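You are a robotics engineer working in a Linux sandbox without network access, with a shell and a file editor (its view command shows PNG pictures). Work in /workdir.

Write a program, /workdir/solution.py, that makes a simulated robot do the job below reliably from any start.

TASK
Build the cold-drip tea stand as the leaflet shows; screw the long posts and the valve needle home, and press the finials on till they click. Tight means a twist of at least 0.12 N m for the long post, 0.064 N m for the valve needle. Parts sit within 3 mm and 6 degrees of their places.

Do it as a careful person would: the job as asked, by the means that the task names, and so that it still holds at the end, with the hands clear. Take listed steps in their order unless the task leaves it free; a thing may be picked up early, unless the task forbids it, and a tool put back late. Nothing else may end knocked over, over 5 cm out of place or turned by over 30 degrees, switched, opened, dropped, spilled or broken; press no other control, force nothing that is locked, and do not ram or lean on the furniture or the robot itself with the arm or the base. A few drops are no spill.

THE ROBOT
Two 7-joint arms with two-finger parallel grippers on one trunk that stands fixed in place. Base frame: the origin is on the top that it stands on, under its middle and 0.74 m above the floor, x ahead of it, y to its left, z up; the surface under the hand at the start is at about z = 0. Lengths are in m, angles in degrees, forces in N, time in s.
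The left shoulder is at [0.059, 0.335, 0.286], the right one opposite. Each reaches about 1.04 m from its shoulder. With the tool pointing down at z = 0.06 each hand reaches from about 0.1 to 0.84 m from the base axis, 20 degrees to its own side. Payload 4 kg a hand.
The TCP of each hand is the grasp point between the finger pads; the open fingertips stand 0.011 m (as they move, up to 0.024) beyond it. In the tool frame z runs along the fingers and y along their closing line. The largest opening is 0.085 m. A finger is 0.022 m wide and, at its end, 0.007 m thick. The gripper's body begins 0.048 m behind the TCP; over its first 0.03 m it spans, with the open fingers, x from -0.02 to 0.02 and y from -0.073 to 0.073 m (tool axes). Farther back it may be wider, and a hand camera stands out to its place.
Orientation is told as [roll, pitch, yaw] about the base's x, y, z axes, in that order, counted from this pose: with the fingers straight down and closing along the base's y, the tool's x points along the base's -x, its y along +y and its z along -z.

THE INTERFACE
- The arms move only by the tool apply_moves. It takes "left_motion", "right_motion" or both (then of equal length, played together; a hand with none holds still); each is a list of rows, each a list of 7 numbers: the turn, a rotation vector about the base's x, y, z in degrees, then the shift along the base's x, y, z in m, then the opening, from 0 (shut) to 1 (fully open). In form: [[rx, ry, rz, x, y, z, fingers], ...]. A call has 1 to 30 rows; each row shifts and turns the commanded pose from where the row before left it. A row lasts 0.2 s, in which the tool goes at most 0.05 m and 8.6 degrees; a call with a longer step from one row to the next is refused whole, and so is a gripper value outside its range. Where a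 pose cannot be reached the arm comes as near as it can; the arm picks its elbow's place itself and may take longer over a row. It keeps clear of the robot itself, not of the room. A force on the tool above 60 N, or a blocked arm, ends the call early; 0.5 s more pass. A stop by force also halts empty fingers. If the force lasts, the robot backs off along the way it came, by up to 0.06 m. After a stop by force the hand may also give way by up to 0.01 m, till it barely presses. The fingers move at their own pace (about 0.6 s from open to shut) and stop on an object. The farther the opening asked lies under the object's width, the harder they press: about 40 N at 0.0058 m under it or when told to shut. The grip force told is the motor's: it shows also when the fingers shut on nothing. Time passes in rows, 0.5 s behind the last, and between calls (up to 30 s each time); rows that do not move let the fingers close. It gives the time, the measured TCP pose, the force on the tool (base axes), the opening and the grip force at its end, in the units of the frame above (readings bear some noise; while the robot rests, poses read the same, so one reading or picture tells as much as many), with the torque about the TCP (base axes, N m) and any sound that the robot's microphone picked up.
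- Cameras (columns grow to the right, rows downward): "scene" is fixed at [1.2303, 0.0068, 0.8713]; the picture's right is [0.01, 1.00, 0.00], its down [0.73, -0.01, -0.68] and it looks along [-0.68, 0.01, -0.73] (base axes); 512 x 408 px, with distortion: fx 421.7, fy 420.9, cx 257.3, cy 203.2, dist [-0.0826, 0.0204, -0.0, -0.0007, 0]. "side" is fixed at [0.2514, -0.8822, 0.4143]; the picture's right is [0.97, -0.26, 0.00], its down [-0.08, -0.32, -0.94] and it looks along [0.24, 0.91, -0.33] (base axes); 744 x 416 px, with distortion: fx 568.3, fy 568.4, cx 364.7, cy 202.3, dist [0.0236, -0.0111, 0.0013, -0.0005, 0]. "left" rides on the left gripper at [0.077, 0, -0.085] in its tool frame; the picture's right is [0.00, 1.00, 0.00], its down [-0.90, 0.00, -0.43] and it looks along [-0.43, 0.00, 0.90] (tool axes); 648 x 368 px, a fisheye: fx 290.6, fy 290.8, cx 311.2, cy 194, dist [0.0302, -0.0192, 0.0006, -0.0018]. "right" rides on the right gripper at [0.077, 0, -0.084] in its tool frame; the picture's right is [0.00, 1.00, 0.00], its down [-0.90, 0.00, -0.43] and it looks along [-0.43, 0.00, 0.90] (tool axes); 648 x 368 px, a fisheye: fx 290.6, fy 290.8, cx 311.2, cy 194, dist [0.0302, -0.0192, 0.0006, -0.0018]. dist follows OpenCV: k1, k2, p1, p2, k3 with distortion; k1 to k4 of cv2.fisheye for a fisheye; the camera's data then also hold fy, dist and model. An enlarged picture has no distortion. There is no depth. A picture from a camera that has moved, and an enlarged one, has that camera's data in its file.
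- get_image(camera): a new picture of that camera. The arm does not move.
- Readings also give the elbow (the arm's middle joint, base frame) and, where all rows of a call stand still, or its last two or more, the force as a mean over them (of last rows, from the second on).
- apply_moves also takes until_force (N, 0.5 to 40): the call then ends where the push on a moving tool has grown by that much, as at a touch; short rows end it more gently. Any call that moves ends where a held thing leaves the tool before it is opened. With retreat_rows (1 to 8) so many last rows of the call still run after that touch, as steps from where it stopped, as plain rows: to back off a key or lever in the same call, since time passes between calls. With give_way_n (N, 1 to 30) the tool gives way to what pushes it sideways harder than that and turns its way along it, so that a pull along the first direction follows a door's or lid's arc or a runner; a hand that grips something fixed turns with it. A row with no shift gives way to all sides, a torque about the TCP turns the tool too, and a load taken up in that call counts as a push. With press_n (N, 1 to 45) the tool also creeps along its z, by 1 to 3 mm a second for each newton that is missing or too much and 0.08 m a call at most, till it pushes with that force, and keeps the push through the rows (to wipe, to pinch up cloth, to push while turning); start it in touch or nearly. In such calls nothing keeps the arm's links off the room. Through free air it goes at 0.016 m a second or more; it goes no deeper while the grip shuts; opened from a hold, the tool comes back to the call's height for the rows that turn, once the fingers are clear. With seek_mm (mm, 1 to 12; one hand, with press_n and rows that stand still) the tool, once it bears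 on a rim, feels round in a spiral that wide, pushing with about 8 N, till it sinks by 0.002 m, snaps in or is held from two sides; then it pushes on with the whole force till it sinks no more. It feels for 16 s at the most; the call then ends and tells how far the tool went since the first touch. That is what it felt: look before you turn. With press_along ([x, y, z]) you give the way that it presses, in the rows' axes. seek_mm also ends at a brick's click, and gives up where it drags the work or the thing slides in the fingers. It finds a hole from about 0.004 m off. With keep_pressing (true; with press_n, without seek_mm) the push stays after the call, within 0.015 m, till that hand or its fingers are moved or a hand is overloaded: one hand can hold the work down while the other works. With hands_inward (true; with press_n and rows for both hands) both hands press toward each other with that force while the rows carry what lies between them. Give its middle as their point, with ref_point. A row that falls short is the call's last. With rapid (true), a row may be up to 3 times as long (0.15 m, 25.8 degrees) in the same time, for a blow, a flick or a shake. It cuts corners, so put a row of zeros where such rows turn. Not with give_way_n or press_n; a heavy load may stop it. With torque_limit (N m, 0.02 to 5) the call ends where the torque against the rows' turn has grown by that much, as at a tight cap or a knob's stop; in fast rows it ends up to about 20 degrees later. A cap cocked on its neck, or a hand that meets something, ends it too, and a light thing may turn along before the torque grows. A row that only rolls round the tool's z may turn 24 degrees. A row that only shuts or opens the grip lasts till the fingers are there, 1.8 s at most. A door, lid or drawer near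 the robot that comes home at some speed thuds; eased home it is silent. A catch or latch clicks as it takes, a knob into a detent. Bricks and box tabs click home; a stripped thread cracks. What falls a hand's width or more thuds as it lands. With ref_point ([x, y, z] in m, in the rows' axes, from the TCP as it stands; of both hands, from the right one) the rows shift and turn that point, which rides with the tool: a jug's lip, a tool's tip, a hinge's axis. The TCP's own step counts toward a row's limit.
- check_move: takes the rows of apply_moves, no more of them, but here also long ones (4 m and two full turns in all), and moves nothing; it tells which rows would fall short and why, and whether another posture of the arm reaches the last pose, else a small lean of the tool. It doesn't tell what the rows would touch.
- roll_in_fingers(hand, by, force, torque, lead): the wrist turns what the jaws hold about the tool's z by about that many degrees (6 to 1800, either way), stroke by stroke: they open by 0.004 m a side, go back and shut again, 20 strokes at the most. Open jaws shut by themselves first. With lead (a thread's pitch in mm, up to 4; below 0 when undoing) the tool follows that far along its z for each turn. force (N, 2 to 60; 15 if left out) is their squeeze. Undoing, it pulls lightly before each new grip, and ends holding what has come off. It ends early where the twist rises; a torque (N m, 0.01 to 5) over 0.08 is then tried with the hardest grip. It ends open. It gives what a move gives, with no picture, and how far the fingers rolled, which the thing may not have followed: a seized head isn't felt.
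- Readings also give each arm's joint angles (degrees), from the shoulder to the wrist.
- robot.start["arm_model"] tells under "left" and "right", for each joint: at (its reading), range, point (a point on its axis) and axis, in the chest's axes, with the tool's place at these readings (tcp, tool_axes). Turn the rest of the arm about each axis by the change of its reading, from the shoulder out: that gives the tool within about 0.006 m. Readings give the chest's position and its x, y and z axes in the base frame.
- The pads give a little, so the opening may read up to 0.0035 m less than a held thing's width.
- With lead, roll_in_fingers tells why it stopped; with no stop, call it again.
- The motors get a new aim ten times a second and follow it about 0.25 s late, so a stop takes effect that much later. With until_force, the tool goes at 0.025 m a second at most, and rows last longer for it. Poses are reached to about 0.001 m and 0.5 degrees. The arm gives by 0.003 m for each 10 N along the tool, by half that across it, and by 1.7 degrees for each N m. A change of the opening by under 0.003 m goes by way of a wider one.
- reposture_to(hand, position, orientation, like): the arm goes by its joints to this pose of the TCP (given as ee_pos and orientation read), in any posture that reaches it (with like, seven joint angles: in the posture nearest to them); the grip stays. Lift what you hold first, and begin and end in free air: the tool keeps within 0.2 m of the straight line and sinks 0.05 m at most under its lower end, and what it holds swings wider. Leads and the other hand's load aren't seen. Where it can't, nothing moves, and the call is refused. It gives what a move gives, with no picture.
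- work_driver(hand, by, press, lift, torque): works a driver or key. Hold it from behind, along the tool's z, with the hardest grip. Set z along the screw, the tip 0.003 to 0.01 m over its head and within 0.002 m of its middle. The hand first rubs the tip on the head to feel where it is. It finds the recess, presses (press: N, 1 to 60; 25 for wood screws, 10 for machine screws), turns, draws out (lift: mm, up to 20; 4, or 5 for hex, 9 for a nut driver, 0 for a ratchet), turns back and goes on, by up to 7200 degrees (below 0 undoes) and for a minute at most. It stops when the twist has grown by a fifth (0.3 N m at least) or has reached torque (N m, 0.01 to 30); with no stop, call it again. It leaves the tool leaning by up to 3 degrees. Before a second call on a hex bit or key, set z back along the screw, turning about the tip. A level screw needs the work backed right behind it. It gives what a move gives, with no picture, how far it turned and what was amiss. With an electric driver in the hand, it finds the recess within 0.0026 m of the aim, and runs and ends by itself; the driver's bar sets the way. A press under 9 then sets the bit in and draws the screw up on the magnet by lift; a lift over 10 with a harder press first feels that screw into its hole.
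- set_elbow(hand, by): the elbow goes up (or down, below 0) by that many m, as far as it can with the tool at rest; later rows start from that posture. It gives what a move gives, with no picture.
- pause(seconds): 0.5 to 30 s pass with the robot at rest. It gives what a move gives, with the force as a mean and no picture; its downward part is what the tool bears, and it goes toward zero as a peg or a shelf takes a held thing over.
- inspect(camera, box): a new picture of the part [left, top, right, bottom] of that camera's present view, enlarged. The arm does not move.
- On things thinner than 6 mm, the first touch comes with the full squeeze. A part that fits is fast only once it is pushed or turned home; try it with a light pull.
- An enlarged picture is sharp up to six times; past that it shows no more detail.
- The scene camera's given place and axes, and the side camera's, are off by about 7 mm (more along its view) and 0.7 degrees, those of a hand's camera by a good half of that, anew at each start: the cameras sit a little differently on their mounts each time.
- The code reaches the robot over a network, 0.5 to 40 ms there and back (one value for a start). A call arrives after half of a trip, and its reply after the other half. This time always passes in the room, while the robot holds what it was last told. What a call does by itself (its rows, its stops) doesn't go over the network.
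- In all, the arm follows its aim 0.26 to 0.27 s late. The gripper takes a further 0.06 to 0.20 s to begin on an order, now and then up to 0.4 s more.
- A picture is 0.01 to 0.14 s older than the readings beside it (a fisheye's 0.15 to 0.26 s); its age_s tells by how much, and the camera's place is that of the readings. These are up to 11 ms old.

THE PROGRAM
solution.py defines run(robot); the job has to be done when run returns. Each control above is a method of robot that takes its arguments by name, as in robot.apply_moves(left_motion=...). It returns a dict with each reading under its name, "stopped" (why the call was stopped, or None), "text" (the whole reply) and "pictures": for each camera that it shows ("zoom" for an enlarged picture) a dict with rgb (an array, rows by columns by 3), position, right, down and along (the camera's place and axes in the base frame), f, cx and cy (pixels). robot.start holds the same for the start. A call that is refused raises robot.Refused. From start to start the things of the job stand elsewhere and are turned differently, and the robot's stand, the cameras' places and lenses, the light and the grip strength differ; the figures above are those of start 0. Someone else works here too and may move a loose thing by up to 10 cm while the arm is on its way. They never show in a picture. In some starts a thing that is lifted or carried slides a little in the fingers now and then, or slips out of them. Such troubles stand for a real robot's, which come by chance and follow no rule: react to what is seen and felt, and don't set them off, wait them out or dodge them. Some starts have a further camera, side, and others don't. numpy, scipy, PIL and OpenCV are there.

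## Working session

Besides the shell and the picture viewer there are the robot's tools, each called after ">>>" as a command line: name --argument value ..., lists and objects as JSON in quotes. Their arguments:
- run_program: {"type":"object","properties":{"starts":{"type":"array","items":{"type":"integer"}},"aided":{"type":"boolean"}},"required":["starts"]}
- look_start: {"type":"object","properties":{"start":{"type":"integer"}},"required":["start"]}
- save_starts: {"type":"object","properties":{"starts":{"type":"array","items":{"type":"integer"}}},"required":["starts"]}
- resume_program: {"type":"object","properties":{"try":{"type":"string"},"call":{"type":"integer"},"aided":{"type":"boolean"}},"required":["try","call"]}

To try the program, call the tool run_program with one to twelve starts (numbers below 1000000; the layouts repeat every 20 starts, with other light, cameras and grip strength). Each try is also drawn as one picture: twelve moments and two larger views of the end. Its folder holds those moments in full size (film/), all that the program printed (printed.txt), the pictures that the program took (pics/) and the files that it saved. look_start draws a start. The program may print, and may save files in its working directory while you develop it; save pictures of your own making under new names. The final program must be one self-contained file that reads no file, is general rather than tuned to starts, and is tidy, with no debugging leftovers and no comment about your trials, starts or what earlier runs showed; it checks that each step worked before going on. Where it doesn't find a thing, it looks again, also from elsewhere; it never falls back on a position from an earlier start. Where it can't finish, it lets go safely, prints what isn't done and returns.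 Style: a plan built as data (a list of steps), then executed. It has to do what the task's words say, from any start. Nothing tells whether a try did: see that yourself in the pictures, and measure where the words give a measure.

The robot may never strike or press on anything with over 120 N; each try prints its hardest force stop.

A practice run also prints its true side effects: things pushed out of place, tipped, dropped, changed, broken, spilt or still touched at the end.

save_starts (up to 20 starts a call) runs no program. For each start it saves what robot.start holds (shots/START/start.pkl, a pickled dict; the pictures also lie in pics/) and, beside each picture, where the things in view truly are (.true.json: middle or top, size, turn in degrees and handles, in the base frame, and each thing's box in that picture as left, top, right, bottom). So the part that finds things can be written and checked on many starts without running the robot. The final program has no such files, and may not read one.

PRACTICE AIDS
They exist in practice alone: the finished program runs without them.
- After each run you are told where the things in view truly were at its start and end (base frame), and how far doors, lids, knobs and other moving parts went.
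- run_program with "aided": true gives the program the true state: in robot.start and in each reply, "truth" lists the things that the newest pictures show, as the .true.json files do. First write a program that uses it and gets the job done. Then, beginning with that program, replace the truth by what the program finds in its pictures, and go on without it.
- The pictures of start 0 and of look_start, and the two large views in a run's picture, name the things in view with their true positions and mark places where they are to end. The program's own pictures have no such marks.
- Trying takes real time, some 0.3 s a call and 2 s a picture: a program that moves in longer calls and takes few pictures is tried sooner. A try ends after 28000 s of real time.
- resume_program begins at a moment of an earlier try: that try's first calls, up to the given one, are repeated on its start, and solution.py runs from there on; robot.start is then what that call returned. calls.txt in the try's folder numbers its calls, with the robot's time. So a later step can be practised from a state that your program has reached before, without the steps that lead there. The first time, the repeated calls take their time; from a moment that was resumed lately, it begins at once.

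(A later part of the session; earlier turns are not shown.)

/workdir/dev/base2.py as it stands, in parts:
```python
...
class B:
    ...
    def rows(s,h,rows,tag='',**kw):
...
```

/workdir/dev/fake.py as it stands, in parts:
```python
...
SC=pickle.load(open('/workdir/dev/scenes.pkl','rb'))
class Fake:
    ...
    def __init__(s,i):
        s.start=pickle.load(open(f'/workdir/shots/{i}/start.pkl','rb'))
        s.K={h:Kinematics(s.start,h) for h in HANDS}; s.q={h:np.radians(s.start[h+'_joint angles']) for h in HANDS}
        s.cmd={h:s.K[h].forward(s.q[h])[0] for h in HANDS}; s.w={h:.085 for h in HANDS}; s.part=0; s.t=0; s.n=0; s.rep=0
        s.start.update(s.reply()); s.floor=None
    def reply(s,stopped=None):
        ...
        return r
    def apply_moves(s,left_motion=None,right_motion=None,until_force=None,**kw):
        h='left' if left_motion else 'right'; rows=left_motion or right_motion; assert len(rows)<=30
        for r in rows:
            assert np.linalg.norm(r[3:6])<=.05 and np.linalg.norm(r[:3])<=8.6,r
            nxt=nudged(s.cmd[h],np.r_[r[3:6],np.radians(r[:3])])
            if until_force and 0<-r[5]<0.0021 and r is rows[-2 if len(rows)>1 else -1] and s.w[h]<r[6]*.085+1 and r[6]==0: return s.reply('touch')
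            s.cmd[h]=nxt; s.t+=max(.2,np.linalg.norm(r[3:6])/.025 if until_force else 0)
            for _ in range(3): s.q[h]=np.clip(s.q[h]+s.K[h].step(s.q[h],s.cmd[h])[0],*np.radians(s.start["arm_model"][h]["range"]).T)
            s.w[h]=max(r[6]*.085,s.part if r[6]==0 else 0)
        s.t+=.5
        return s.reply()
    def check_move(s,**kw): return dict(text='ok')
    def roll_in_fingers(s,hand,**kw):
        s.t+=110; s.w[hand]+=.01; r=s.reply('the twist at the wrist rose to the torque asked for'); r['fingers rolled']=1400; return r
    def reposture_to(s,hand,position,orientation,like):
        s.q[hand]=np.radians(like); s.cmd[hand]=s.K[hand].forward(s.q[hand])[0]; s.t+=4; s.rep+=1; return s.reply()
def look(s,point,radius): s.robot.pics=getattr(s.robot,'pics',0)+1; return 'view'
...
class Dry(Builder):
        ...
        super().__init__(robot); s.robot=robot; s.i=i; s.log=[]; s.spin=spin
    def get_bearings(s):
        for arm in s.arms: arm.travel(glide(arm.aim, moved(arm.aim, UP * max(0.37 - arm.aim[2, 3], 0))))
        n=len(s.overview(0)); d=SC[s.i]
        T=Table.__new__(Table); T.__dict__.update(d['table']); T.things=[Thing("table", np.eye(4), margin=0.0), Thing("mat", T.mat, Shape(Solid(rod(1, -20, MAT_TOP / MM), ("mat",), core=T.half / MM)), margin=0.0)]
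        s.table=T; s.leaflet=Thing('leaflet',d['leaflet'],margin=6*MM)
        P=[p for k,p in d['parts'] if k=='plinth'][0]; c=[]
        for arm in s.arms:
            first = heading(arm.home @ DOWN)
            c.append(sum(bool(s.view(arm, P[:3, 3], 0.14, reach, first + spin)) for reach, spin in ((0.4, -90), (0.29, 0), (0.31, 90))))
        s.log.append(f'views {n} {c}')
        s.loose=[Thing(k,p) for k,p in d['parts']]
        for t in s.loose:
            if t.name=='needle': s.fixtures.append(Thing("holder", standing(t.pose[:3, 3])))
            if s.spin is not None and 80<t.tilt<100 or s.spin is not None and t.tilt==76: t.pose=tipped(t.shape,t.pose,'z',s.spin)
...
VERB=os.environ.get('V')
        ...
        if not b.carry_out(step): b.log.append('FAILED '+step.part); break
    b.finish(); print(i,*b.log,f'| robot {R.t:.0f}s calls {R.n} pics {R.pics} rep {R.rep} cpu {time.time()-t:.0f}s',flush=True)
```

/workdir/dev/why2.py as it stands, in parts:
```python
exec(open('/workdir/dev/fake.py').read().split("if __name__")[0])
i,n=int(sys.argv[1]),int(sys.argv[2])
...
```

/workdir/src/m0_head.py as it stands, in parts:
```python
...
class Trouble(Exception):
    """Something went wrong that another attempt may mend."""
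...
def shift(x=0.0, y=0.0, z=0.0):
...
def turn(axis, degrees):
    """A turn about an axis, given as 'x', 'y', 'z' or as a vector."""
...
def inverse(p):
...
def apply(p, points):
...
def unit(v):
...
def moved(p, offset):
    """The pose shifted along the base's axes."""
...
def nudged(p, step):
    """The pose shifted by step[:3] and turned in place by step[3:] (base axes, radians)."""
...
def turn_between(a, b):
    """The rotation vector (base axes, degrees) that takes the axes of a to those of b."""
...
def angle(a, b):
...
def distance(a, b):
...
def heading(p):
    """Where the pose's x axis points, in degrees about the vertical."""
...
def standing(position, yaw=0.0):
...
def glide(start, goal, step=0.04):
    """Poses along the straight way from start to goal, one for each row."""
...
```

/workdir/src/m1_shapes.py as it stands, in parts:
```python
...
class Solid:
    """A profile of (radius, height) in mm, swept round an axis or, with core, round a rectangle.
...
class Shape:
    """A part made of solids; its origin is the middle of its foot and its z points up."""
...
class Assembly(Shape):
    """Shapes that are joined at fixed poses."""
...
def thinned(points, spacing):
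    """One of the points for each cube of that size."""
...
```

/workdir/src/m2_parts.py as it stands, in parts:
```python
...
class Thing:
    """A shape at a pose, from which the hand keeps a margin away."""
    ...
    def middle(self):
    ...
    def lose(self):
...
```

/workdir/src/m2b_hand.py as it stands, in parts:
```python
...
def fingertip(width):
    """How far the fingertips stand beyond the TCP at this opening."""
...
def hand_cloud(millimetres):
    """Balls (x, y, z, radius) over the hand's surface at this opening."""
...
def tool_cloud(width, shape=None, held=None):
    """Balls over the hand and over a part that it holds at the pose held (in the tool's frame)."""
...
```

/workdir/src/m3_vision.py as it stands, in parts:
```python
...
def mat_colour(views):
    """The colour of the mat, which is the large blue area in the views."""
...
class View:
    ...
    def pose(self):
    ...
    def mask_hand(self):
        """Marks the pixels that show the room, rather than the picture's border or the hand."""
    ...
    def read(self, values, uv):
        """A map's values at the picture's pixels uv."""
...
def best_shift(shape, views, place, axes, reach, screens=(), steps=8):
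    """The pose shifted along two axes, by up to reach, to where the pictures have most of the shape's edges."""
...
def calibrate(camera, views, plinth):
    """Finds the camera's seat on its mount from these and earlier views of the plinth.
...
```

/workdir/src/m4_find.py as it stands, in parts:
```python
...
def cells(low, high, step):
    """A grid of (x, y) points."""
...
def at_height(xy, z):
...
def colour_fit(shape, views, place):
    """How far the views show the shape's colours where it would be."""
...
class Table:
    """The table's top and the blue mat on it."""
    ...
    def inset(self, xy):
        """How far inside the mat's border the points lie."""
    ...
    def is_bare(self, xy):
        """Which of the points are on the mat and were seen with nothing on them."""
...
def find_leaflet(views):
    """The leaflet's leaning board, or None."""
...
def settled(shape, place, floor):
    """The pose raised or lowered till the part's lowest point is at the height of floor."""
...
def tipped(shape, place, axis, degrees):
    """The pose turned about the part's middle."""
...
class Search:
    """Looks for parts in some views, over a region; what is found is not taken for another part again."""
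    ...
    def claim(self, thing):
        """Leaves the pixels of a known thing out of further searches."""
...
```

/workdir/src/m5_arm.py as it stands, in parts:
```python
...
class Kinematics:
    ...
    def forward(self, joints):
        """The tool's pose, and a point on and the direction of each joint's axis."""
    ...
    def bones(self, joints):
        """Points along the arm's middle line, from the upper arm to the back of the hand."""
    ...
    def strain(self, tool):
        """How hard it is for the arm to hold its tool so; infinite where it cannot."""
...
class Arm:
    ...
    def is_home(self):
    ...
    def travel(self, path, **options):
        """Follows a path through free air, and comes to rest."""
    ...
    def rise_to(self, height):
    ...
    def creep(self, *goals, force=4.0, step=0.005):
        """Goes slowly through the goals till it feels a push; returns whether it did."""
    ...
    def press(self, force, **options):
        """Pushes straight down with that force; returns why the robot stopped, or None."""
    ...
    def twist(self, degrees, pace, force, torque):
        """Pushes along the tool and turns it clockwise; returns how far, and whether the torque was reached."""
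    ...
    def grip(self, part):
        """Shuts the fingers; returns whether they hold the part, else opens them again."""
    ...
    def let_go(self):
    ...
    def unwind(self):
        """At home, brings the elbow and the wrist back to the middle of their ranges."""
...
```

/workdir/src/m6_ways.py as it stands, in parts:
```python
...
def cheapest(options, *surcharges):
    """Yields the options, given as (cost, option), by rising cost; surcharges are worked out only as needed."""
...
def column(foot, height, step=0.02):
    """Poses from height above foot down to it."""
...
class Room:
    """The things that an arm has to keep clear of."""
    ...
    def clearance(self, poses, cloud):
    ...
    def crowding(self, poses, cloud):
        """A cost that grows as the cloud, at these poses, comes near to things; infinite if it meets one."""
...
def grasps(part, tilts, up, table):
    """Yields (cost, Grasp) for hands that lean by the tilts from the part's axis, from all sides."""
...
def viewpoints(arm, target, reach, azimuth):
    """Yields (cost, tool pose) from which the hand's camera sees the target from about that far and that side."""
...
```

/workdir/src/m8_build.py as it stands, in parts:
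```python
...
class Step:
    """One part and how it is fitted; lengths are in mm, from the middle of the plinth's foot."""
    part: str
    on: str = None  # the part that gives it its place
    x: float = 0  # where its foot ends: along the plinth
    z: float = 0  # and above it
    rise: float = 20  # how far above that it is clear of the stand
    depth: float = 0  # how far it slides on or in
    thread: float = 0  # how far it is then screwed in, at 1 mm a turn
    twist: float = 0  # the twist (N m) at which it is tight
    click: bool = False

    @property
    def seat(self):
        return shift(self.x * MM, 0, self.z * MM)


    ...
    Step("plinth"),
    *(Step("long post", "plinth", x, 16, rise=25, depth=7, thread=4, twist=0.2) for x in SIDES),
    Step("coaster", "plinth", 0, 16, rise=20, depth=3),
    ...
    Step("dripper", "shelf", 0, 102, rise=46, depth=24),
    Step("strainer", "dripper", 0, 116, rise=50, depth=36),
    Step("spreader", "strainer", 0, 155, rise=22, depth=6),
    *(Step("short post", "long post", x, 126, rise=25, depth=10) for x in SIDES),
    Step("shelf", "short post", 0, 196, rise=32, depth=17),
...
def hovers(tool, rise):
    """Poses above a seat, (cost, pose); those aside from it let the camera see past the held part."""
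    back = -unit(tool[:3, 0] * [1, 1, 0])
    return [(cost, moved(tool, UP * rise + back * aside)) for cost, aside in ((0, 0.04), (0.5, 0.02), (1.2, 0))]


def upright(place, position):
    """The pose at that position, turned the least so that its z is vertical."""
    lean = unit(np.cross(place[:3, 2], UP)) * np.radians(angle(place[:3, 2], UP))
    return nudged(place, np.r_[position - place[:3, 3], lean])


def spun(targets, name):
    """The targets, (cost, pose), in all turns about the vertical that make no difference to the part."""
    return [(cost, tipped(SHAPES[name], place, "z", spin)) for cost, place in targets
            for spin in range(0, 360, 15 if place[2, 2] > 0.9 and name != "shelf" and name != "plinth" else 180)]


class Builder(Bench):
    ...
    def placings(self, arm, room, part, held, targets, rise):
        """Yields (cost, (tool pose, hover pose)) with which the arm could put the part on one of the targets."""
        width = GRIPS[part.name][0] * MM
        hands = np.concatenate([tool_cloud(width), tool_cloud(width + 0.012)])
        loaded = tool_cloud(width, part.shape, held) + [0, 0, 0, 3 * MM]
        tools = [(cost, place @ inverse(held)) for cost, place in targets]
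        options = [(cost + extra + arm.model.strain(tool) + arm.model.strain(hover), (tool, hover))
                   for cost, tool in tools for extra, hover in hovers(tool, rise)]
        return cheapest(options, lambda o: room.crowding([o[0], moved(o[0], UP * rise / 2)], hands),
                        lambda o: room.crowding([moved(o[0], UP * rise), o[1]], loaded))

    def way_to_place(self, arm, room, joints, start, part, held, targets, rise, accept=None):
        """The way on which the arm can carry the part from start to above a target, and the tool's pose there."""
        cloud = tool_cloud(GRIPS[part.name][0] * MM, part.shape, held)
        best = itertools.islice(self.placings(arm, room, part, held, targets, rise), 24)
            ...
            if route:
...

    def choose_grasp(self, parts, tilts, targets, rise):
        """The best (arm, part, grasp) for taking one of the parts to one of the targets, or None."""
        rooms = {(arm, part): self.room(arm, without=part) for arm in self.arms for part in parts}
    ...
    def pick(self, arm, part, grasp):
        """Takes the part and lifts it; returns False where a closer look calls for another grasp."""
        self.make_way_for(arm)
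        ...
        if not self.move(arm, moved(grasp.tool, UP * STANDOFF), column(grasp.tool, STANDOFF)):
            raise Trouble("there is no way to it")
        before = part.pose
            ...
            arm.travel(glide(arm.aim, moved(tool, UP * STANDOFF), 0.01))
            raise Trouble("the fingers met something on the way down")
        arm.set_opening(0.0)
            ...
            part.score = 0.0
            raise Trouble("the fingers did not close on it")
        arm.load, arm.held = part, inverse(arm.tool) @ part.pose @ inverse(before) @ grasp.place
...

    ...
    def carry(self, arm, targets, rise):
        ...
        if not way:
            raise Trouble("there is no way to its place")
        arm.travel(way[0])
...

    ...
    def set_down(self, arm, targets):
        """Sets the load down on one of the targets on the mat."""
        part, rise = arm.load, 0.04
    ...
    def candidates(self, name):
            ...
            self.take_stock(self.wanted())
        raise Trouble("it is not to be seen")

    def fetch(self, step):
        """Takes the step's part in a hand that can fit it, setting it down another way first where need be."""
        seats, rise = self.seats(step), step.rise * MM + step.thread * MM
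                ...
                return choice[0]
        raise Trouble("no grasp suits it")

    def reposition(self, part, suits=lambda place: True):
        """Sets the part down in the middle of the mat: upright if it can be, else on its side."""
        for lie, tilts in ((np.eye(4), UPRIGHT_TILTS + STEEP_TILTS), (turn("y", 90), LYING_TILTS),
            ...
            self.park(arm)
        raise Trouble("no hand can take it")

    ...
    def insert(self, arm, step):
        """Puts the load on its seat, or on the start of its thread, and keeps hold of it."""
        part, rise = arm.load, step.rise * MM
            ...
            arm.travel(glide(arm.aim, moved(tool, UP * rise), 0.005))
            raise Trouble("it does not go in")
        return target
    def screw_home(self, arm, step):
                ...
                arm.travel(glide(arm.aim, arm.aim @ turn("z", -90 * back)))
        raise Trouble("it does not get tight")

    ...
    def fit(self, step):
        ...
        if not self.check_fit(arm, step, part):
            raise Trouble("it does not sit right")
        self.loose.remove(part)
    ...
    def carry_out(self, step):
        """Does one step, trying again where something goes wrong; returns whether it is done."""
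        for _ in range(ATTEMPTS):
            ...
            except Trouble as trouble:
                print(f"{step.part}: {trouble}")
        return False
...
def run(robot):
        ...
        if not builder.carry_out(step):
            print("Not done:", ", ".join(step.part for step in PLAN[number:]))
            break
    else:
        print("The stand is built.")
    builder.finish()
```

```bash
cd /workdir && cat > src/m7_cell.py <<'E'
# ---------------------------------------------------------------- the work place

SURE = 0.38
SEARCH_ORDER = ("plinth", "shelf", "dripper", "spreader", "needle", "coaster", "long post", "beaker", "lid",
                "short post", "strainer", "tank", "finial")
FAR_STATIONS = ((0.4, -90), (0.29, 0), (0.31, 90))
NEAR_STATIONS = ((0.17, 90), (0.17, 0), (0.17, -90))


class Bench:
    """What is known of the work place, and how the arms get about in it and look at it."""

    def __init__(self, robot):
        self.arms = [Arm(robot, hand) for hand in HANDS]
        self.table = self.leaflet = None
        self.loose, self.built = [], []
        self.fixtures = [Thing("mast", np.eye(4)),
                         *(Thing("pillar", shift(*arm.model.shoulder[:2])) for arm in self.arms)]

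    def things(self):
        """All that is known to stand on the table."""
        carried = [arm.load for arm in self.arms]
        return [t for t in (self.leaflet, *self.loose, *self.built, *self.fixtures)
                if t and t.score and t not in carried]

    def room(self, arm, without=None, others_home=True):
        """What the arm has to keep clear of."""
        things = [t for t in self.things() if t is not without] + (self.table.things if self.table else [])
        for other in self.arms:
            if other is not arm:
                joints = other.HOME_JOINTS if others_home else other.joints
                hand = apply(other.model.forward(joints)[0], thinned(hand_cloud(85)[:, :3], 0.07))
                things += [Thing("joint", shift(*p), margin=0.01) for p in (*other.model.bones(joints), *hand)]
        return Room(things)

    def move(self, arm, goal, then=()):
        """Takes the arm to goal by a free way, if there is one from which it can go on through the poses then."""
        room = self.room(arm, others_home=False)
        route = room.route(arm.model, arm.joints, arm.aim, goal, arm.cloud(), then, arm.can_follow)
        if route:
            arm.travel(route[0])
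        return bool(route)

    def park(self, arm):
        """Takes the arm home, where it is clear of the work."""
        goals = [arm.home @ turn("z", spin) for spin in (0, 90, -90, 180)]
        if not arm.is_home() and not any(self.move(arm, goal) for goal in goals):
            arm.creep(moved(arm.aim, UP * 0.05))
            if not any(self.move(arm, goal) for goal in goals):
                raise Trouble(f"the {arm.hand} arm finds no way home")
        arm.unwind()

    def make_way_for(self, arm):
        for other in self.arms:
            if other is not arm:
                self.park(other)

    def view(self, arm, target, radius, reach, azimuth):
        """A picture of the target from about that far and that side, or None if the arm cannot get there."""
        room, cloud = self.room(arm), arm.cloud() + [0, 0, 0, 0.015]
        options = cheapest(viewpoints(arm, target, reach, azimuth), lambda tool: room.crowding([tool], cloud))
        for _, tool in itertools.islice(options, 12):
            self.make_way_for(arm)
            if self.move(arm, tool):
                return arm.look(target, radius)
        return None

    def views(self, arm, target, radius, stations, azimuth):
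        """Pictures of the target from those of the stations (distance, turn) that the arm gets to."""
        views = (self.view(arm, target, radius, reach, azimuth + spin) for reach, spin in stations)
        return [view for view in views if view]

    def overview(self, round_):
        """Pictures of the whole work area, taken from other places in each round."""
        views = []
        for arm in sorted(self.arms, key=Arm.is_home):
            arm.opening = WIDEST if arm.aim[2, 3] > 0.3 else arm.opening
            azimuth, y = ((180, 0.18), (20, 0.12), (100, 0.26))[round_]
            for x in (0.2, 0.46, 0.72):
                views += self.views(arm, np.array([x, y * arm.side, 0]), 1.0, [(0.445, 0)], azimuth * arm.side)
        return views

    def get_bearings(self, names):
        """Finds the mat, the leaflet and the plinth, calibrates the hands' cameras on it, and finds the parts."""
        for arm in self.arms:
            arm.rise_to(0.37)
        views = []
        for round_ in range(3):
            views += self.overview(round_)
            for arm in self.arms:
                arm.camera.mat_colour = mat_colour([view for view in views if view.camera is arm.camera])
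            self.table, self.leaflet = Table(views), find_leaflet(views)
            place, score = self.search(views, *WORK_AREA, step=0.006).find("plinth", reach=0.02)
            plinth = Thing("plinth", place)
            if self.leaflet and score > 0.15 and all(self.calibrate_on(arm, plinth, FAR_STATIONS) for arm in self.arms):
                break
        else:
            raise Trouble("the plinth or the leaflet is not to be seen")
        for view in views:
            view.mask_hand()
        self.table, self.leaflet = Table(views), find_leaflet(views) or self.leaflet
        self.loose = [plinth, *(Thing(name, score=0.0) for name in names if name != "plinth")]
        self.take_stock(views)
        for part in self.loose:
            if part.score > SURE and part.tilt < 6 and part.name != "finial":
                part.known = True
                if part.name == "needle":
                    self.fixtures.append(Thing("holder", standing(part.pose[:3, 3])))

    def calibrate_on(self, arm, plinth, stations):
        """Learns how the arm's camera sits on its mount; returns whether it saw the plinth well enough."""
        views = self.views(arm, plinth.pose[:3, 3], 0.14, stations, heading(arm.home @ DOWN))
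        if len(views) < 2:
            return False
        place = calibrate(arm.camera, views, best_shift(plinth.shape, views[:1], plinth.pose, np.eye(3), 0.02))
        if place is not None:
            plinth.pose = place
        return place is not None

    def search(self, views, low, high, step=0.004, known=()):
        """A search of that region, which leaves out the leaflet, the stand and the known things."""
        search = Search(views, self.table, low, high, step, [(t.shape, t.pose) for t in self.built])
        for thing in filter(None, (self.leaflet, *self.built, *known)):
            search.claim(thing)
        return search

    def take_stock(self, views=()):
        """Finds the loose parts that are lost or were moved, looking from more and more places."""
        views = list(views)
        for round_ in range(3):
            if round_ or not views:
                views += self.overview(round_)
            lost = [part for part in self.loose
                    if round_ == 2 or part.score <= SURE or colour_fit(part.shape, views, part.pose) < 0.15]
            search = self.search(views, *WORK_AREA, known=[part for part in self.loose if part not in lost])
            for part in sorted(lost, key=lambda part: SEARCH_ORDER.index(part.name)):
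                part.lose()
                place, score = search.find(part.name)
                if score > 0.5 * SURE:
                    part.pose, part.score = place, score
                    search.claim(part)
            for part in lost:
                if 0 < part.score <= SURE:
                    self.study(part)
            if all(part.score for part in self.loose):
                return

    def study(self, part):
        """Looks at a part closely from three sides to tell how it lies, or that it is gone."""
        views = []
        for arm in sorted(self.arms, key=lambda arm: np.linalg.norm(arm.model.shoulder - part.middle)
                          + 0.3 * arm.is_home()):
            if len(views) < 2:
                views += self.views(arm, part.middle, part.shape.reach + 0.04, [(0.2, 0), (0.2, 70), (0.2, 140)],
                                    arm.azimuth)
        others = [thing for thing in self.loose if thing is not part and thing.score > SURE]
        spot = part.middle[:2]
        part.lose()
        if views:
            search = self.search(views, spot - 0.04, spot + 0.04, 0.002, others)
            place, score = search.find(part.name, count=12, reach=0.008, enough=0.85)
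            if score > SURE:
                part.pose, part.score, part.known = place, score, True

    def confirm(self, arm, part):
        """Measures a part's place from just above it; returns whether it is there."""
        view = arm.look(part.middle, part.shape.reach + 0.02)
        screens = [(t.shape, t.pose) for t in self.things()
                   if t is not part and t.name in GRIPS and np.linalg.norm(t.middle - part.middle) < 0.2]
        give = 0 if part.tilt < 1 else 3
        place = best_shift(part.shape, [view], part.pose, np.eye(3), 0.008, screens)
        place, quality = fit_pose(part.shape, [view], place, [2, 2, 0.3, give, give, 2], screens=screens,
                                  spreads=(2, 1.5, 1, 0.6, 0.4))
        part.known = quality * np.sqrt(max(colour_fit(part.shape, [view], place), 0.3)) > SURE
        if part.known:
            part.pose = place
        return part.known

    def candidates(self, name):
        """The loose parts of that kind of which it is clear how they lie."""
        parts = [part for part in self.loose if part.name == name]
        for last in (False, True):
            if not all(part.score for part in parts):
                self.take_stock()
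            for part in parts:
                if part.score and not any(twin.known for twin in parts):
                    self.study(part)
            known = [part for part in parts if part.known]
            if known and (last or all(part.score for part in parts)):
                return known
        raise Trouble("it is not to be seen")

    def free_spots(self, part, lie, suits):
        """Some places on the bare mat where the part could be set down with the axes lie: (cost, pose)."""
        lie = settled(part.shape, lie @ shift(*-part.shape.middle), MAT_TOP)
        room = Room([thing for thing in self.things() if thing is not part])
        body = apply(lie, part.shape.hull)
        cloud = np.c_[body, np.full(len(body), 0.008 if part.name == "plinth" else 0.018)]
        rim = cv2.convexHull(np.float32(body[:, :2]))
        under = cells(body.min(0)[:2] - 0.004, body.max(0)[:2] + 0.004, 0.003).reshape(-1, 2)
        under = at_height(under[[cv2.pointPolygonTest(rim, tuple(p), True) > -0.004 for p in under]], MAT_TOP + MM)

        def blocked(place):
            points = apply(place, under)
            own = part.shape.gap(apply(inverse(part.pose), points)) < 0.012
            return 0 if np.all(self.table.is_bare(points[:, :2]) | own) else np.inf

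        spots = cells(*WORK_AREA, 0.015).reshape(-1, 2)
        spots = spots[self.table.inset(spots) > 0.02]
        yaws = (0,) if lie[2, 2] > 0.9 and part.name not in ("plinth", "shelf") else range(0, 180, 15)
        options = [(8 * np.linalg.norm(spot - [0.42, 0]), standing([*spot, 0], yaw)) for spot in spots for yaw in yaws]
        found = []
        for cost, place in cheapest(options, blocked, lambda place: 2 * room.crowding([place], cloud)):
            fresh = all(distance(place, other) > 0.04 or angle(place[:3, 0], other[:3, 0]) > 25 for _, other in found)
            if fresh and suits(place @ lie):
                found.append((cost, place))
            if len(found) == 8:
                break
        return [(cost, place @ lie) for cost, place in found]
E
git rm -q --cached src/m8_build.py 2>/dev/null; rm src/m8_build.py
cat > src/m8_handle.py <<'E'
# ---------------------------------------------------------------- handling parts

UPRIGHT_TILTS = (0, 10, -10, 20, -20, 30, -30)
STEEP_TILTS = (40, -40, 50, -50, 60, -60, 70, -70)
LYING_TILTS = (50, -50, 70, -70, 90, -90, 110, -110, 135, -135)
WAYS_TO_LIE = ((np.eye(4), UPRIGHT_TILTS + STEEP_TILTS), (turn("y", 90), LYING_TILTS), (turn("y", -90), LYING_TILTS))
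SET_DOWN_RISE = 0.04


def hovers(tool, rise):
    """Poses above a seat, (cost, pose); those aside from it let the camera see past the held part."""
    back = -unit(tool[:3, 0] * [1, 1, 0])
    return [(cost, moved(tool, UP * rise + back * aside)) for cost, aside in ((0, 0.04), (0.5, 0.02), (1.2, 0))]


def upright(place, position):
    """The pose at that position, turned the least so that its z is vertical."""
    lean = unit(np.cross(place[:3, 2], UP)) * np.radians(angle(place[:3, 2], UP))
    return nudged(place, np.r_[position - place[:3, 3], lean])


def spun(targets, name):
    """The targets, (cost, pose), in all turns about the vertical that make no difference to the part."""
    return [(cost, tipped(SHAPES[name], place, "z", spin)) for cost, place in targets
            for spin in range(0, 360, 15 if place[2, 2] > 0.9 and name not in ("shelf", "plinth") else 180)]


def anywhere(place):
    return True


class Handler(Bench):
    """Picks parts up, carries them and sets them down."""

    def placings(self, arm, room, part, held, targets, rise):
        """Yields (cost, (tool pose, hover pose)) with which the arm could put the part on one of the targets."""
        hands = np.concatenate([tool_cloud(part.width), tool_cloud(part.width + 0.012)])
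        loaded = tool_cloud(part.width, part.shape, held) + [0, 0, 0, 3 * MM]
        tools = [(cost, place @ inverse(held)) for cost, place in targets]
        options = [(cost + extra + arm.model.strain(tool) + arm.model.strain(hover), (tool, hover))
                   for cost, tool in tools for extra, hover in hovers(tool, rise)]
        return cheapest(options, lambda o: room.crowding([o[0], moved(o[0], UP * rise / 2)], hands),
                        lambda o: room.crowding([moved(o[0], UP * rise), o[1]], loaded))

    def way_to_place(self, arm, room, joints, start, part, held, targets, rise, accept=None):
        """The way on which the arm can carry the part from start to above a target, and the tool's pose there."""
        cloud = tool_cloud(part.width, part.shape, held)
        best = itertools.islice(self.placings(arm, room, part, held, targets, rise), 24)
        best = sorted(best, key=lambda b: b[0] + np.linalg.norm(turn_between(start, b[1][0])) / 300)
        for _, (tool, hover) in best[:10]:
            route = room.route(arm.model, joints, start, hover, cloud, column(tool, rise), accept)
            if route:
                return route[0], tool
        return None

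    def choose_grasp(self, parts, tilts, targets, rise):
        """The best (arm, part, grasp) for taking one of the parts to one of the targets, or None."""
        rooms = {(arm, part): self.room(arm, without=part) for arm in self.arms for part in parts}
        options, placing_costs = [], {}
        for part in parts if targets else ():
            for cost, grasp in grasps(part, tilts, targets[0][1][2, :3], self.table):
                options += [(cost + arm.model.strain(grasp.tool) + arm.model.strain(moved(grasp.tool, UP * STANDOFF))
                             + np.linalg.norm(turn_between(arm.aim, grasp.tool)) / 300 + 0.3 * arm.is_home(),
                             (arm, part, grasp))
                            for arm in self.arms]

        def picking(option):
            arm, part, grasp = option
            cloud, poses = tool_cloud(grasp.opening), column(grasp.tool, STANDOFF)
            if min(part.shape.gap(apply(inverse(part.pose) @ p, cloud[:, :3])).min() for p in poses) < 0:
                return np.inf
            return rooms[arm, part].crowding(poses, cloud)

        def placing(option):
            arm, part, grasp = option
            key = (arm, grasp.tilt, *np.round(grasp.held[:3, 3] / 0.002))
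            if key not in placing_costs:
                best = self.placings(arm, rooms[arm, part], part, grasp.held, targets, rise)
                placing_costs[key] = next(best, (np.inf,))[0]
            return placing_costs[key]

        for _, (arm, part, grasp) in itertools.islice(cheapest(options, placing, picking), 24):
            above, down = moved(grasp.tool, UP * STANDOFF), column(grasp.tool, STANDOFF)
            route = self.room(arm).route(arm.model, arm.joints, arm.aim, above, tool_cloud(grasp.opening),
                                         down + down[::-1])
            if route and self.way_to_place(arm, rooms[arm, part], route[1], above, part, grasp.held, targets, rise):
                return arm, part, grasp
        return None

    def take_hold(self, arm, part, grasp):
        """Closes the fingers on the part; returns False where a closer look calls for another grasp."""
        self.make_way_for(arm)
        arm.opening, spin = grasp.opening, inverse(part.pose) @ grasp.place
        if not self.move(arm, moved(grasp.tool, UP * STANDOFF), column(grasp.tool, STANDOFF)):
            raise Trouble("there is no way to it")
        if not self.confirm(arm, part):
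            return False
        tool = part.pose @ spin @ inverse(grasp.held)
        if self.room(arm, without=part).crowding(column(tool, STANDOFF), tool_cloud(grasp.opening)) == np.inf:
            return False
        arm.aim, arm.clicked = arm.tool, False
        blocked = arm.creep(moved(tool, UP * 0.04), tool) and arm.tool[2, 3] > tool[2, 3] + 2.5 * MM
        if blocked:
            self.feel_pegs(arm)
        if blocked or not arm.grip(part):
            arm.rise_to(tool[2, 3] + STANDOFF)
            part.known = False
            raise Trouble("the fingers met something" if blocked else "the fingers did not close on it")
        arm.held = inverse(arm.tool) @ part.pose @ spin
        arm.held[1, 3] -= apply(arm.held, part.waist)[1]
        return True

    def feel_pegs(self, arm):
        """Notes something small and unseen under the fingertips."""
        for side in (-1, 1):
            tip = apply(arm.tool, [0, side * (arm.width / 2 + 4 * MM), fingertip(arm.width)])
            if tip[2] < MAT_TOP + 0.016:
                self.fixtures.append(Thing("peg", shift(*tip) @ shift(z=-0.012), margin=0.0))

    def pick(self, arm, part, grasp):
        """Takes the part and lifts it; returns False where a closer look calls for another grasp."""
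        if not self.take_hold(arm, part, grasp):
            return False
        if part.name == "shelf" and 1.5 * MAT_TOP < part.pose[2, 3] < 3 * MAT_TOP:
            self.fixtures.append(Thing("rails", moved(part.pose, -UP * 0.01), part.shape, margin=0.0))
        elif part.name == "long post" and part.tilt < 10 and part.pose[2, 3] < 2 * MAT_TOP:
            self.fixtures.append(Thing("peg", part.pose))
        clear = moved(arm.aim, UP * 0.015)
        arm.travel(glide(arm.aim, clear, 0.004) + glide(clear, moved(arm.aim, UP * STANDOFF), 0.02))
        return True

    def hover(self, arm, targets, rise):
        """Carries the load near one of the targets and measures it there; returns that target and the picture."""
        shape = arm.load.shape
        for _ in range(2):
            held = arm.held
            way = self.way_to_place(arm, self.room(arm), arm.joints, arm.aim, arm.load, held, targets, rise,
                                    arm.can_follow)
            if not way:
                raise Trouble("there is no way to its place")
            arm.travel(way[0])
            target = way[1] @ held
            view = arm.look(apply(target, shape.middle) + UP * rise / 2, max(0.11, shape.reach + 0.02))
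            self.measure_load(arm, view)
            if distance(held, arm.held) < 0.005 and angle(held[:3, 2], arm.held[:3, 2]) < 5:
                break
        return target, view

    def measure_load(self, arm, view):
        """Measures how the load sits in the fingers, where it may have slid or swung."""
        shape, believed = arm.load.shape, arm.tool @ arm.held
        frame, sigma = pose(arm.tool[:3, :3], apply(believed, arm.load.waist)), [1.5, 1, 2, 1, 3, 0.7]
        place, quality = fit_pose(shape, [view], believed, sigma, frame)
        if quality < 0.6:
            swung = [frame @ turn("y", swing) @ inverse(frame) @ believed for swing in (0, 12, -12, 25, -25)]
            slid = [best_shift(shape, [view], start, arm.tool[:3, [0, 2]].T, 0.015) for start in swung]
            other = max((fit_pose(shape, [view], start, sigma, frame) for start in slid), key=lambda fit: fit[1])
            place, quality = other if other[1] > quality + 0.2 else (place, quality)
        if quality > 0.3:
            arm.held = inverse(arm.tool) @ place

    def set_down(self, arm, targets):
        """Sets the load down on one of the targets on the mat."""
        part = arm.load
        target, _ = self.hover(arm, targets, SET_DOWN_RISE)
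        tool, weight = target @ inverse(arm.held), max(-arm.force[2], 0)
        arm.creep(moved(tool, UP * SET_DOWN_RISE))
        if not arm.creep(moved(tool, UP * 0.008)):
            arm.creep(moved(tool, -UP * 0.012), force=weight + 3, step=0.002)
        part.pose = settled(part.shape, moved(target, (arm.tool - tool)[:3, 3]), MAT_TOP)
        part.known = part.tilt < 6
        arm.let_go()
        arm.rise_to(arm.aim[2, 3] + STANDOFF)

    def put_back(self, arm):
        """Sets the load down on the mat in whatever way its grasp allows."""
        part = arm.load
        for lie, _ in WAYS_TO_LIE:
            spots = spun(self.free_spots(part, lie, anywhere), part.name)
            if self.way_to_place(arm, self.room(arm), arm.joints, arm.aim, part, arm.held, spots, SET_DOWN_RISE):
                return self.set_down(arm, spots)
        raise Trouble("there is no place to set it down")

    def reposition(self, part, suits=anywhere):
        """Sets the part down in the middle of the mat: upright if it can be, else on its side."""
        for lie, tilts in WAYS_TO_LIE:
            spots = spun(self.free_spots(part, lie, suits), part.name)
            choice = self.choose_grasp([part], tilts, spots, SET_DOWN_RISE)
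            if choice:
                if self.pick(*choice):
                    self.set_down(choice[0], spots)
                return
        for arm in self.arms:
            self.park(arm)
        part.known = False
        raise Trouble("no hand can take it")
E
cat > src/m9_build.py <<'E'
# ---------------------------------------------------------------- building

@dataclass(frozen=True)
class Step:
    """One part and how it is fitted; lengths are in mm, from the middle of the plinth's foot."""
    part: str
    on: str = None  # the part that gives it its place
    x: float = 0  # where its foot ends: along the plinth
    z: float = 0  # and above it
    rise: float = 20  # how far above that it is clear of the stand
    depth: float = 0  # how far it slides on or in
    thread: float = 0  # how far it is then screwed in, at 1 mm a turn
    twist: float = 0  # the twist (N m) that it is screwed to
    click: bool = False

    @property
    def seat(self):
        return shift(self.x * MM, 0, self.z * MM)


SIDES = (POST_X, -POST_X)
PLAN = [
    Step("plinth"),
    *(Step("long post", "plinth", x, 16, rise=25, depth=7, thread=4, twist=0.17) for x in SIDES),
    Step("coaster", "plinth", 0, 16, rise=20, depth=3),
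    Step("beaker", "coaster", 0, 28, rise=18),
    Step("shelf", "long post", 0, 116, rise=34, depth=20),
    Step("dripper", "shelf", 0, 102, rise=46, depth=24),
    Step("strainer", "dripper", 0, 116, rise=50, depth=36),
    Step("spreader", "strainer", 0, 155, rise=22, depth=6),
    *(Step("short post", "long post", x, 126, rise=25, depth=10) for x in SIDES),
    Step("shelf", "short post", 0, 196, rise=32, depth=17),
    *(Step("finial", "short post", x, 206, rise=22, depth=7, click=True) for x in SIDES),
    Step("tank", "shelf", 0, 197, rise=42, depth=9),
    Step("needle", "tank", 0, 210, rise=77, depth=10, thread=3, twist=0.09),
    Step("lid", "tank", 0, 266, rise=46, depth=6),
]
FRAME = ("plinth", "long post", "shelf", "short post")
ATTEMPTS = 7
LOOSE, OVER_SEAT, SEATED, THREADED, FAST = range(5)


@dataclass
class Job:
    """How far a step has come."""
    step: Step
    stage: int = LOOSE
    arm: Arm = None
    part: Thing = None
    misses: int = 0  # insertions that failed with the present grasp
    turned: float = 0
    stand_checked: bool = False

    @property
    def in_hand(self):
        return bool(self.arm and self.arm.load)


class Builder(Handler):
    """Carries out the steps of the plan."""

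    def __init__(self, robot):
        super().__init__(robot)
        self.done, self.job = [], None

    def carry_out(self, step):
        """Does one step, trying again where something goes wrong; returns whether it is done."""
        self.job = Job(step)
        for _ in range(ATTEMPTS):
            try:
                if not self.loose:
                    self.get_bearings([each.part for each in PLAN])
                self.free_hands(self.job)
                part = self.fit(self.job) if step.on else self.lay_plinth()
            except Trouble as trouble:
                print(f"{step.part}: {trouble}")
            else:
                self.loose.remove(part)
                self.built.append(Thing(step.part, part.pose, margin=0.0))
                self.done.append(step)
                return True
        return False

    def free_hands(self, job):
        """Sets down a part that is held in a way that is of no use."""
        for arm in self.arms:
            if arm.load and (arm is not job.arm or job.misses > 1 and job.step.part != "needle"):
                job.stage, job.arm = LOOSE, None
                self.put_back(arm)

    def finish(self):
        """Lets go of what is still held and takes both hands clear."""
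        for arm in sorted(self.arms, key=lambda arm: not arm.load):
            try:
                if arm.load and self.job.stage >= SEATED:
                    arm.let_go()
                    arm.rise_to(arm.aim[2, 3] + STANDOFF)
                elif arm.load:
                    self.put_back(arm)
                self.park(arm)
            except Trouble as trouble:
                print(f"{arm.hand} hand: {trouble}")

    def lay_plinth(self):
        """Sees to it that the plinth lies where the stand can be built on it."""
        def within_reach(place):
            tools = [place @ s.seat @ shift(z=SHAPES[s.part].height + 0.015) @ DOWN for s in PLAN if s.thread]
            return all(min(arm.model.strain(tool) for arm in self.arms) < 1.1 for tool in tools)

        for _ in range(4):
            plinth, = self.candidates("plinth")
            if not within_reach(plinth.pose):
                self.reposition(plinth, within_reach)
                continue
            plinth.known = any([self.calibrate_on(arm, plinth, NEAR_STATIONS)
                                for arm in sorted(self.arms, key=Arm.is_home)])
            if plinth.known:
                return plinth
        raise Trouble("it does not lie within reach")

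    def fit(self, job):
        """Takes a step on from where it stands; returns the fitted part."""
        step = job.step
        if job.stage == LOOSE and not job.in_hand:
            self.fetch(job)
        if job.stage < SEATED and job.in_hand:
            self.insert(job)
        if job.stage < FAST and (step.thread or step.click):
            if not job.in_hand or step.thread and angle(job.arm.tool[:3, 2], -UP) > 4:
                self.check_fit(job)
                self.grip_from_above(job)
            if step.thread:
                self.screw_home(job)
            else:
                self.click_home(job)
        self.check_fit(job)
        return job.part

    def seats(self, step):
        """The poses in which the step's part may be put on the stand."""
        return spun([(0.0, moved(self.built[0].pose @ step.seat, UP * step.thread * MM))], step.part)

    def fetch(self, job):
        """Takes the step's part in a hand that can fit it, setting it down another way first where need be."""
        step, job.arm, job.misses = job.step, None, 0
        seats, rise = self.seats(step), (step.rise + step.thread) * MM
        tilts = UPRIGHT_TILTS + STEEP_TILTS * (step.part == "needle")
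        for _ in range(8):
            parts = self.candidates(step.part)
            parts = [job.part] if job.part in parts else parts
            choice = ((step.thread and self.choose_grasp(parts, (0,), seats, rise))
                      or self.choose_grasp(parts, tilts, seats, rise))
            if not choice:
                self.reposition(parts[0])
            elif self.pick(*choice):
                job.arm, job.part, _ = choice
                return
        raise Trouble("no grasp suits it")

    def grip_from_above(self, job):
        """Takes hold of the part where it sits, with the hand upright."""
        choice = self.choose_grasp([job.part], (0,), self.seats(job.step), job.step.rise * MM)
        if not choice or not self.take_hold(*choice):
            raise Trouble("no hand gets hold of it from above")
        job.arm, job.stage = choice[0], max(job.stage, SEATED)

    def fit_built(self, things, views, screens, sigma, reach=0.0, yaw=0.0):
        """Lays some of the built parts on the pictures: how they have to be moved, and how well they then fit."""
        frame = self.built[0].pose
        shape = Assembly([(t.shape, inverse(frame) @ t.pose) for t in things])
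        screens = screens + [(t.shape, t.pose) for t in self.built if t not in things and reach < 0.05]
        place = frame @ turn("z", yaw)
        if reach:
            place = best_shift(shape, views, place, np.eye(3), reach, screens, steps=max(8, int(reach / 0.005)))
        place, quality = fit_pose(shape, views, place, sigma, screens=screens,
                                  spreads=[s for s in (3, 2, 1.5, 1, 0.6, 0.4) if s < 1.6 * sigma[0]])
        return standing([*place[:2, 3], MAT_TOP], heading(place)) @ inverse(frame), quality

    def move_stand(self, motion):
        for thing in self.built:
            thing.pose = motion @ thing.pose

    def measure_stand(self, job, view, screens):
        """Brings the place of all that is built up to date, and looks for it anew if it is not seen there."""
        frame = [t for t in self.built if t.name in FRAME]
        motion, quality = self.fit_built(frame, [view], screens, [1.5, 1.5, 0.3, 0, 0, 0.4])
        if quality < 0.7:
            wider = self.fit_built(frame, [view], screens, [3, 3, 0.3, 0, 0, 3], reach=0.012)
            motion, quality = wider if wider[1] > quality + 0.2 else (motion, quality)
        if quality > 0.3:
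            self.move_stand(motion)
        elif not job.stand_checked:
            job.stand_checked = True
            views = self.views(job.arm, self.built[0].middle, 0.25, [(0.5, 0), (0.5, 80)], job.arm.azimuth)
            fits = [self.fit_built(self.built, views, [], [3, 3, 0.3, 0, 0, 3], 0.12, yaw)
                    for yaw in (range(-30, 31, 5) if views else ())]
            motion, quality = max(fits, key=lambda fit: fit[1], default=(None, 0))
            if quality > 0.3:
                self.move_stand(motion)
            raise Trouble("the stand was not seen in its place")

    def measure_seat(self, job, view, place):
        """Where the job's part, now at place, has to go; measured on the parts that it goes on."""
        step, screens = job.step, [(job.part.shape, place)]
        self.measure_stand(job, view, screens)
        plinth, offsets = self.built[0].pose, []
        hosts = [(thing, done) for thing, done in zip(self.built[1:], self.done[1:])
                 if thing.name == step.on and (done.x == step.x or step.part == "shelf")]
        for thing, done in hosts[-2 if step.part == "shelf" else -1:]:
            motion, quality = self.fit_built([thing], [view], screens, [0.7, 0.7, 0.2, 0, 0, 0.2])
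            offsets.append(((motion if quality > 0.35 else np.eye(4)) @ thing.pose - plinth @ done.seat)[:3, 3])
        offset = np.mean(offsets, 0) * [1, 1, 0] * (1 if step.depth else 0.5) if offsets else 0
        return moved(plinth @ step.seat, offset + UP * step.thread * MM * (job.stage < FAST))

    def insert(self, job):
        """Puts the load on its seat, or on the start of its thread, and keeps hold of it."""
        arm, step, rise = job.arm, job.step, job.step.rise * MM
        job.misses += 1
        _, view = self.hover(arm, self.seats(step), rise)
        place = arm.tool @ arm.held
        seat = self.measure_seat(job, view, place)
        if step.part == "shelf":
            target = seat @ turn("z", 180 * (seat[:3, 0] @ place[:3, 0] < 0))
        else:
            target = upright(place, seat[:3, 3])
        tool = target @ inverse(arm.held)
        arm.creep(moved(tool, UP * rise))
        job.stage, job.part.pose, arm.aim = OVER_SEAT, target, arm.tool
        if not arm.creep(moved(tool, UP * (step.depth + 5) * MM)):
            arm.aim = moved(arm.aim, (arm.tool - arm.aim)[:3, 3] / 2)
            if not arm.creep(moved(tool, -UP * 0.004), step=0.002):
                arm.creep(moved(tool, -UP * 0.008), step=0.002)

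        def within(millimetres):
            return (step.click and arm.clicked) or arm.tool[2, 3] - tool[2, 3] < millimetres * MM

        allowed = np.clip(0.3 * step.depth, 2, 3) if step.depth else 6
        if not within(allowed):
            arm.press(8)
        if not within(allowed) and arm.press(10, seek_mm=4):
            allowed = max(allowed, min(step.depth - 2, 5))
        if not within(allowed):
            arm.rise_to(tool[2, 3] + rise)
            raise Trouble("it does not go in")
        job.stage, job.misses = SEATED, 0

    def sweep(self, arm, part):
        """The upright hand on the part's axis, turned back as far as it is free to, and how far it can then turn."""
        foot = apply(arm.tool @ arm.held, part.shape.middle * 0)
        wrist = np.degrees(arm.joints[6])
        centred = upright(arm.tool @ DOWN, np.r_[foot[:2], arm.tool[2, 3]]) @ DOWN
        room, cloud = self.room(arm, without=part), tool_cloud(part.width + 0.012)

        def reach(way):
            """How far the hand can turn that way."""
            turns = itertools.takewhile(lambda a: a * way + wrist * way < 140
                                        and room.crowding([centred @ turn("z", a)], cloud) < np.inf,
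                                        itertools.count(8 * way, 8 * way))
            return [0, *turns][-1]

        first, last = reach(-1), reach(1)
        span = min(last - first, 208)
        if span < 40:
            raise Trouble("there is no room to turn it")
        return centred, np.clip(-wrist - span / 2, first, last - span), span

    def screw_home(self, job):
        """Turns the part stroke by stroke, pressing it down, till it stops twice in a row at the step's twist."""
        arm, step = job.arm, job.step
        centred, first, span = self.sweep(arm, job.part)
        job.stage, at, stopped, limit = THREADED, 0, False, job.turned + (step.thread + 2) * 360
        while job.turned < limit:
            arm.let_go()
            turns = np.linspace(at, first, int(abs(at - first) / 22) + 2)[1:]
            arm.travel([centred @ turn("z", a) for a in turns], rapid=True)
            if not arm.grip(job.part):
                raise Trouble("the fingers did not close on it")
            force = np.clip(10 + 8 * (job.turned / 360 - step.thread - 0.5), 10, 24)
            degrees, tight = arm.twist(span, 3 if stopped else 8, force, step.twist)
            at, job.turned = first + degrees, job.turned + degrees
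            if tight and stopped and degrees < 30:
                if job.turned < 360:
                    raise Trouble("it jams")
                job.stage = FAST
                return
            stopped = tight
        raise Trouble("it does not get tight")

    def click_home(self, job):
        """Presses the part harder and harder till it has clicked."""
        for force in (12, 25, 40):
            if not job.arm.clicked:
                job.arm.press(force)
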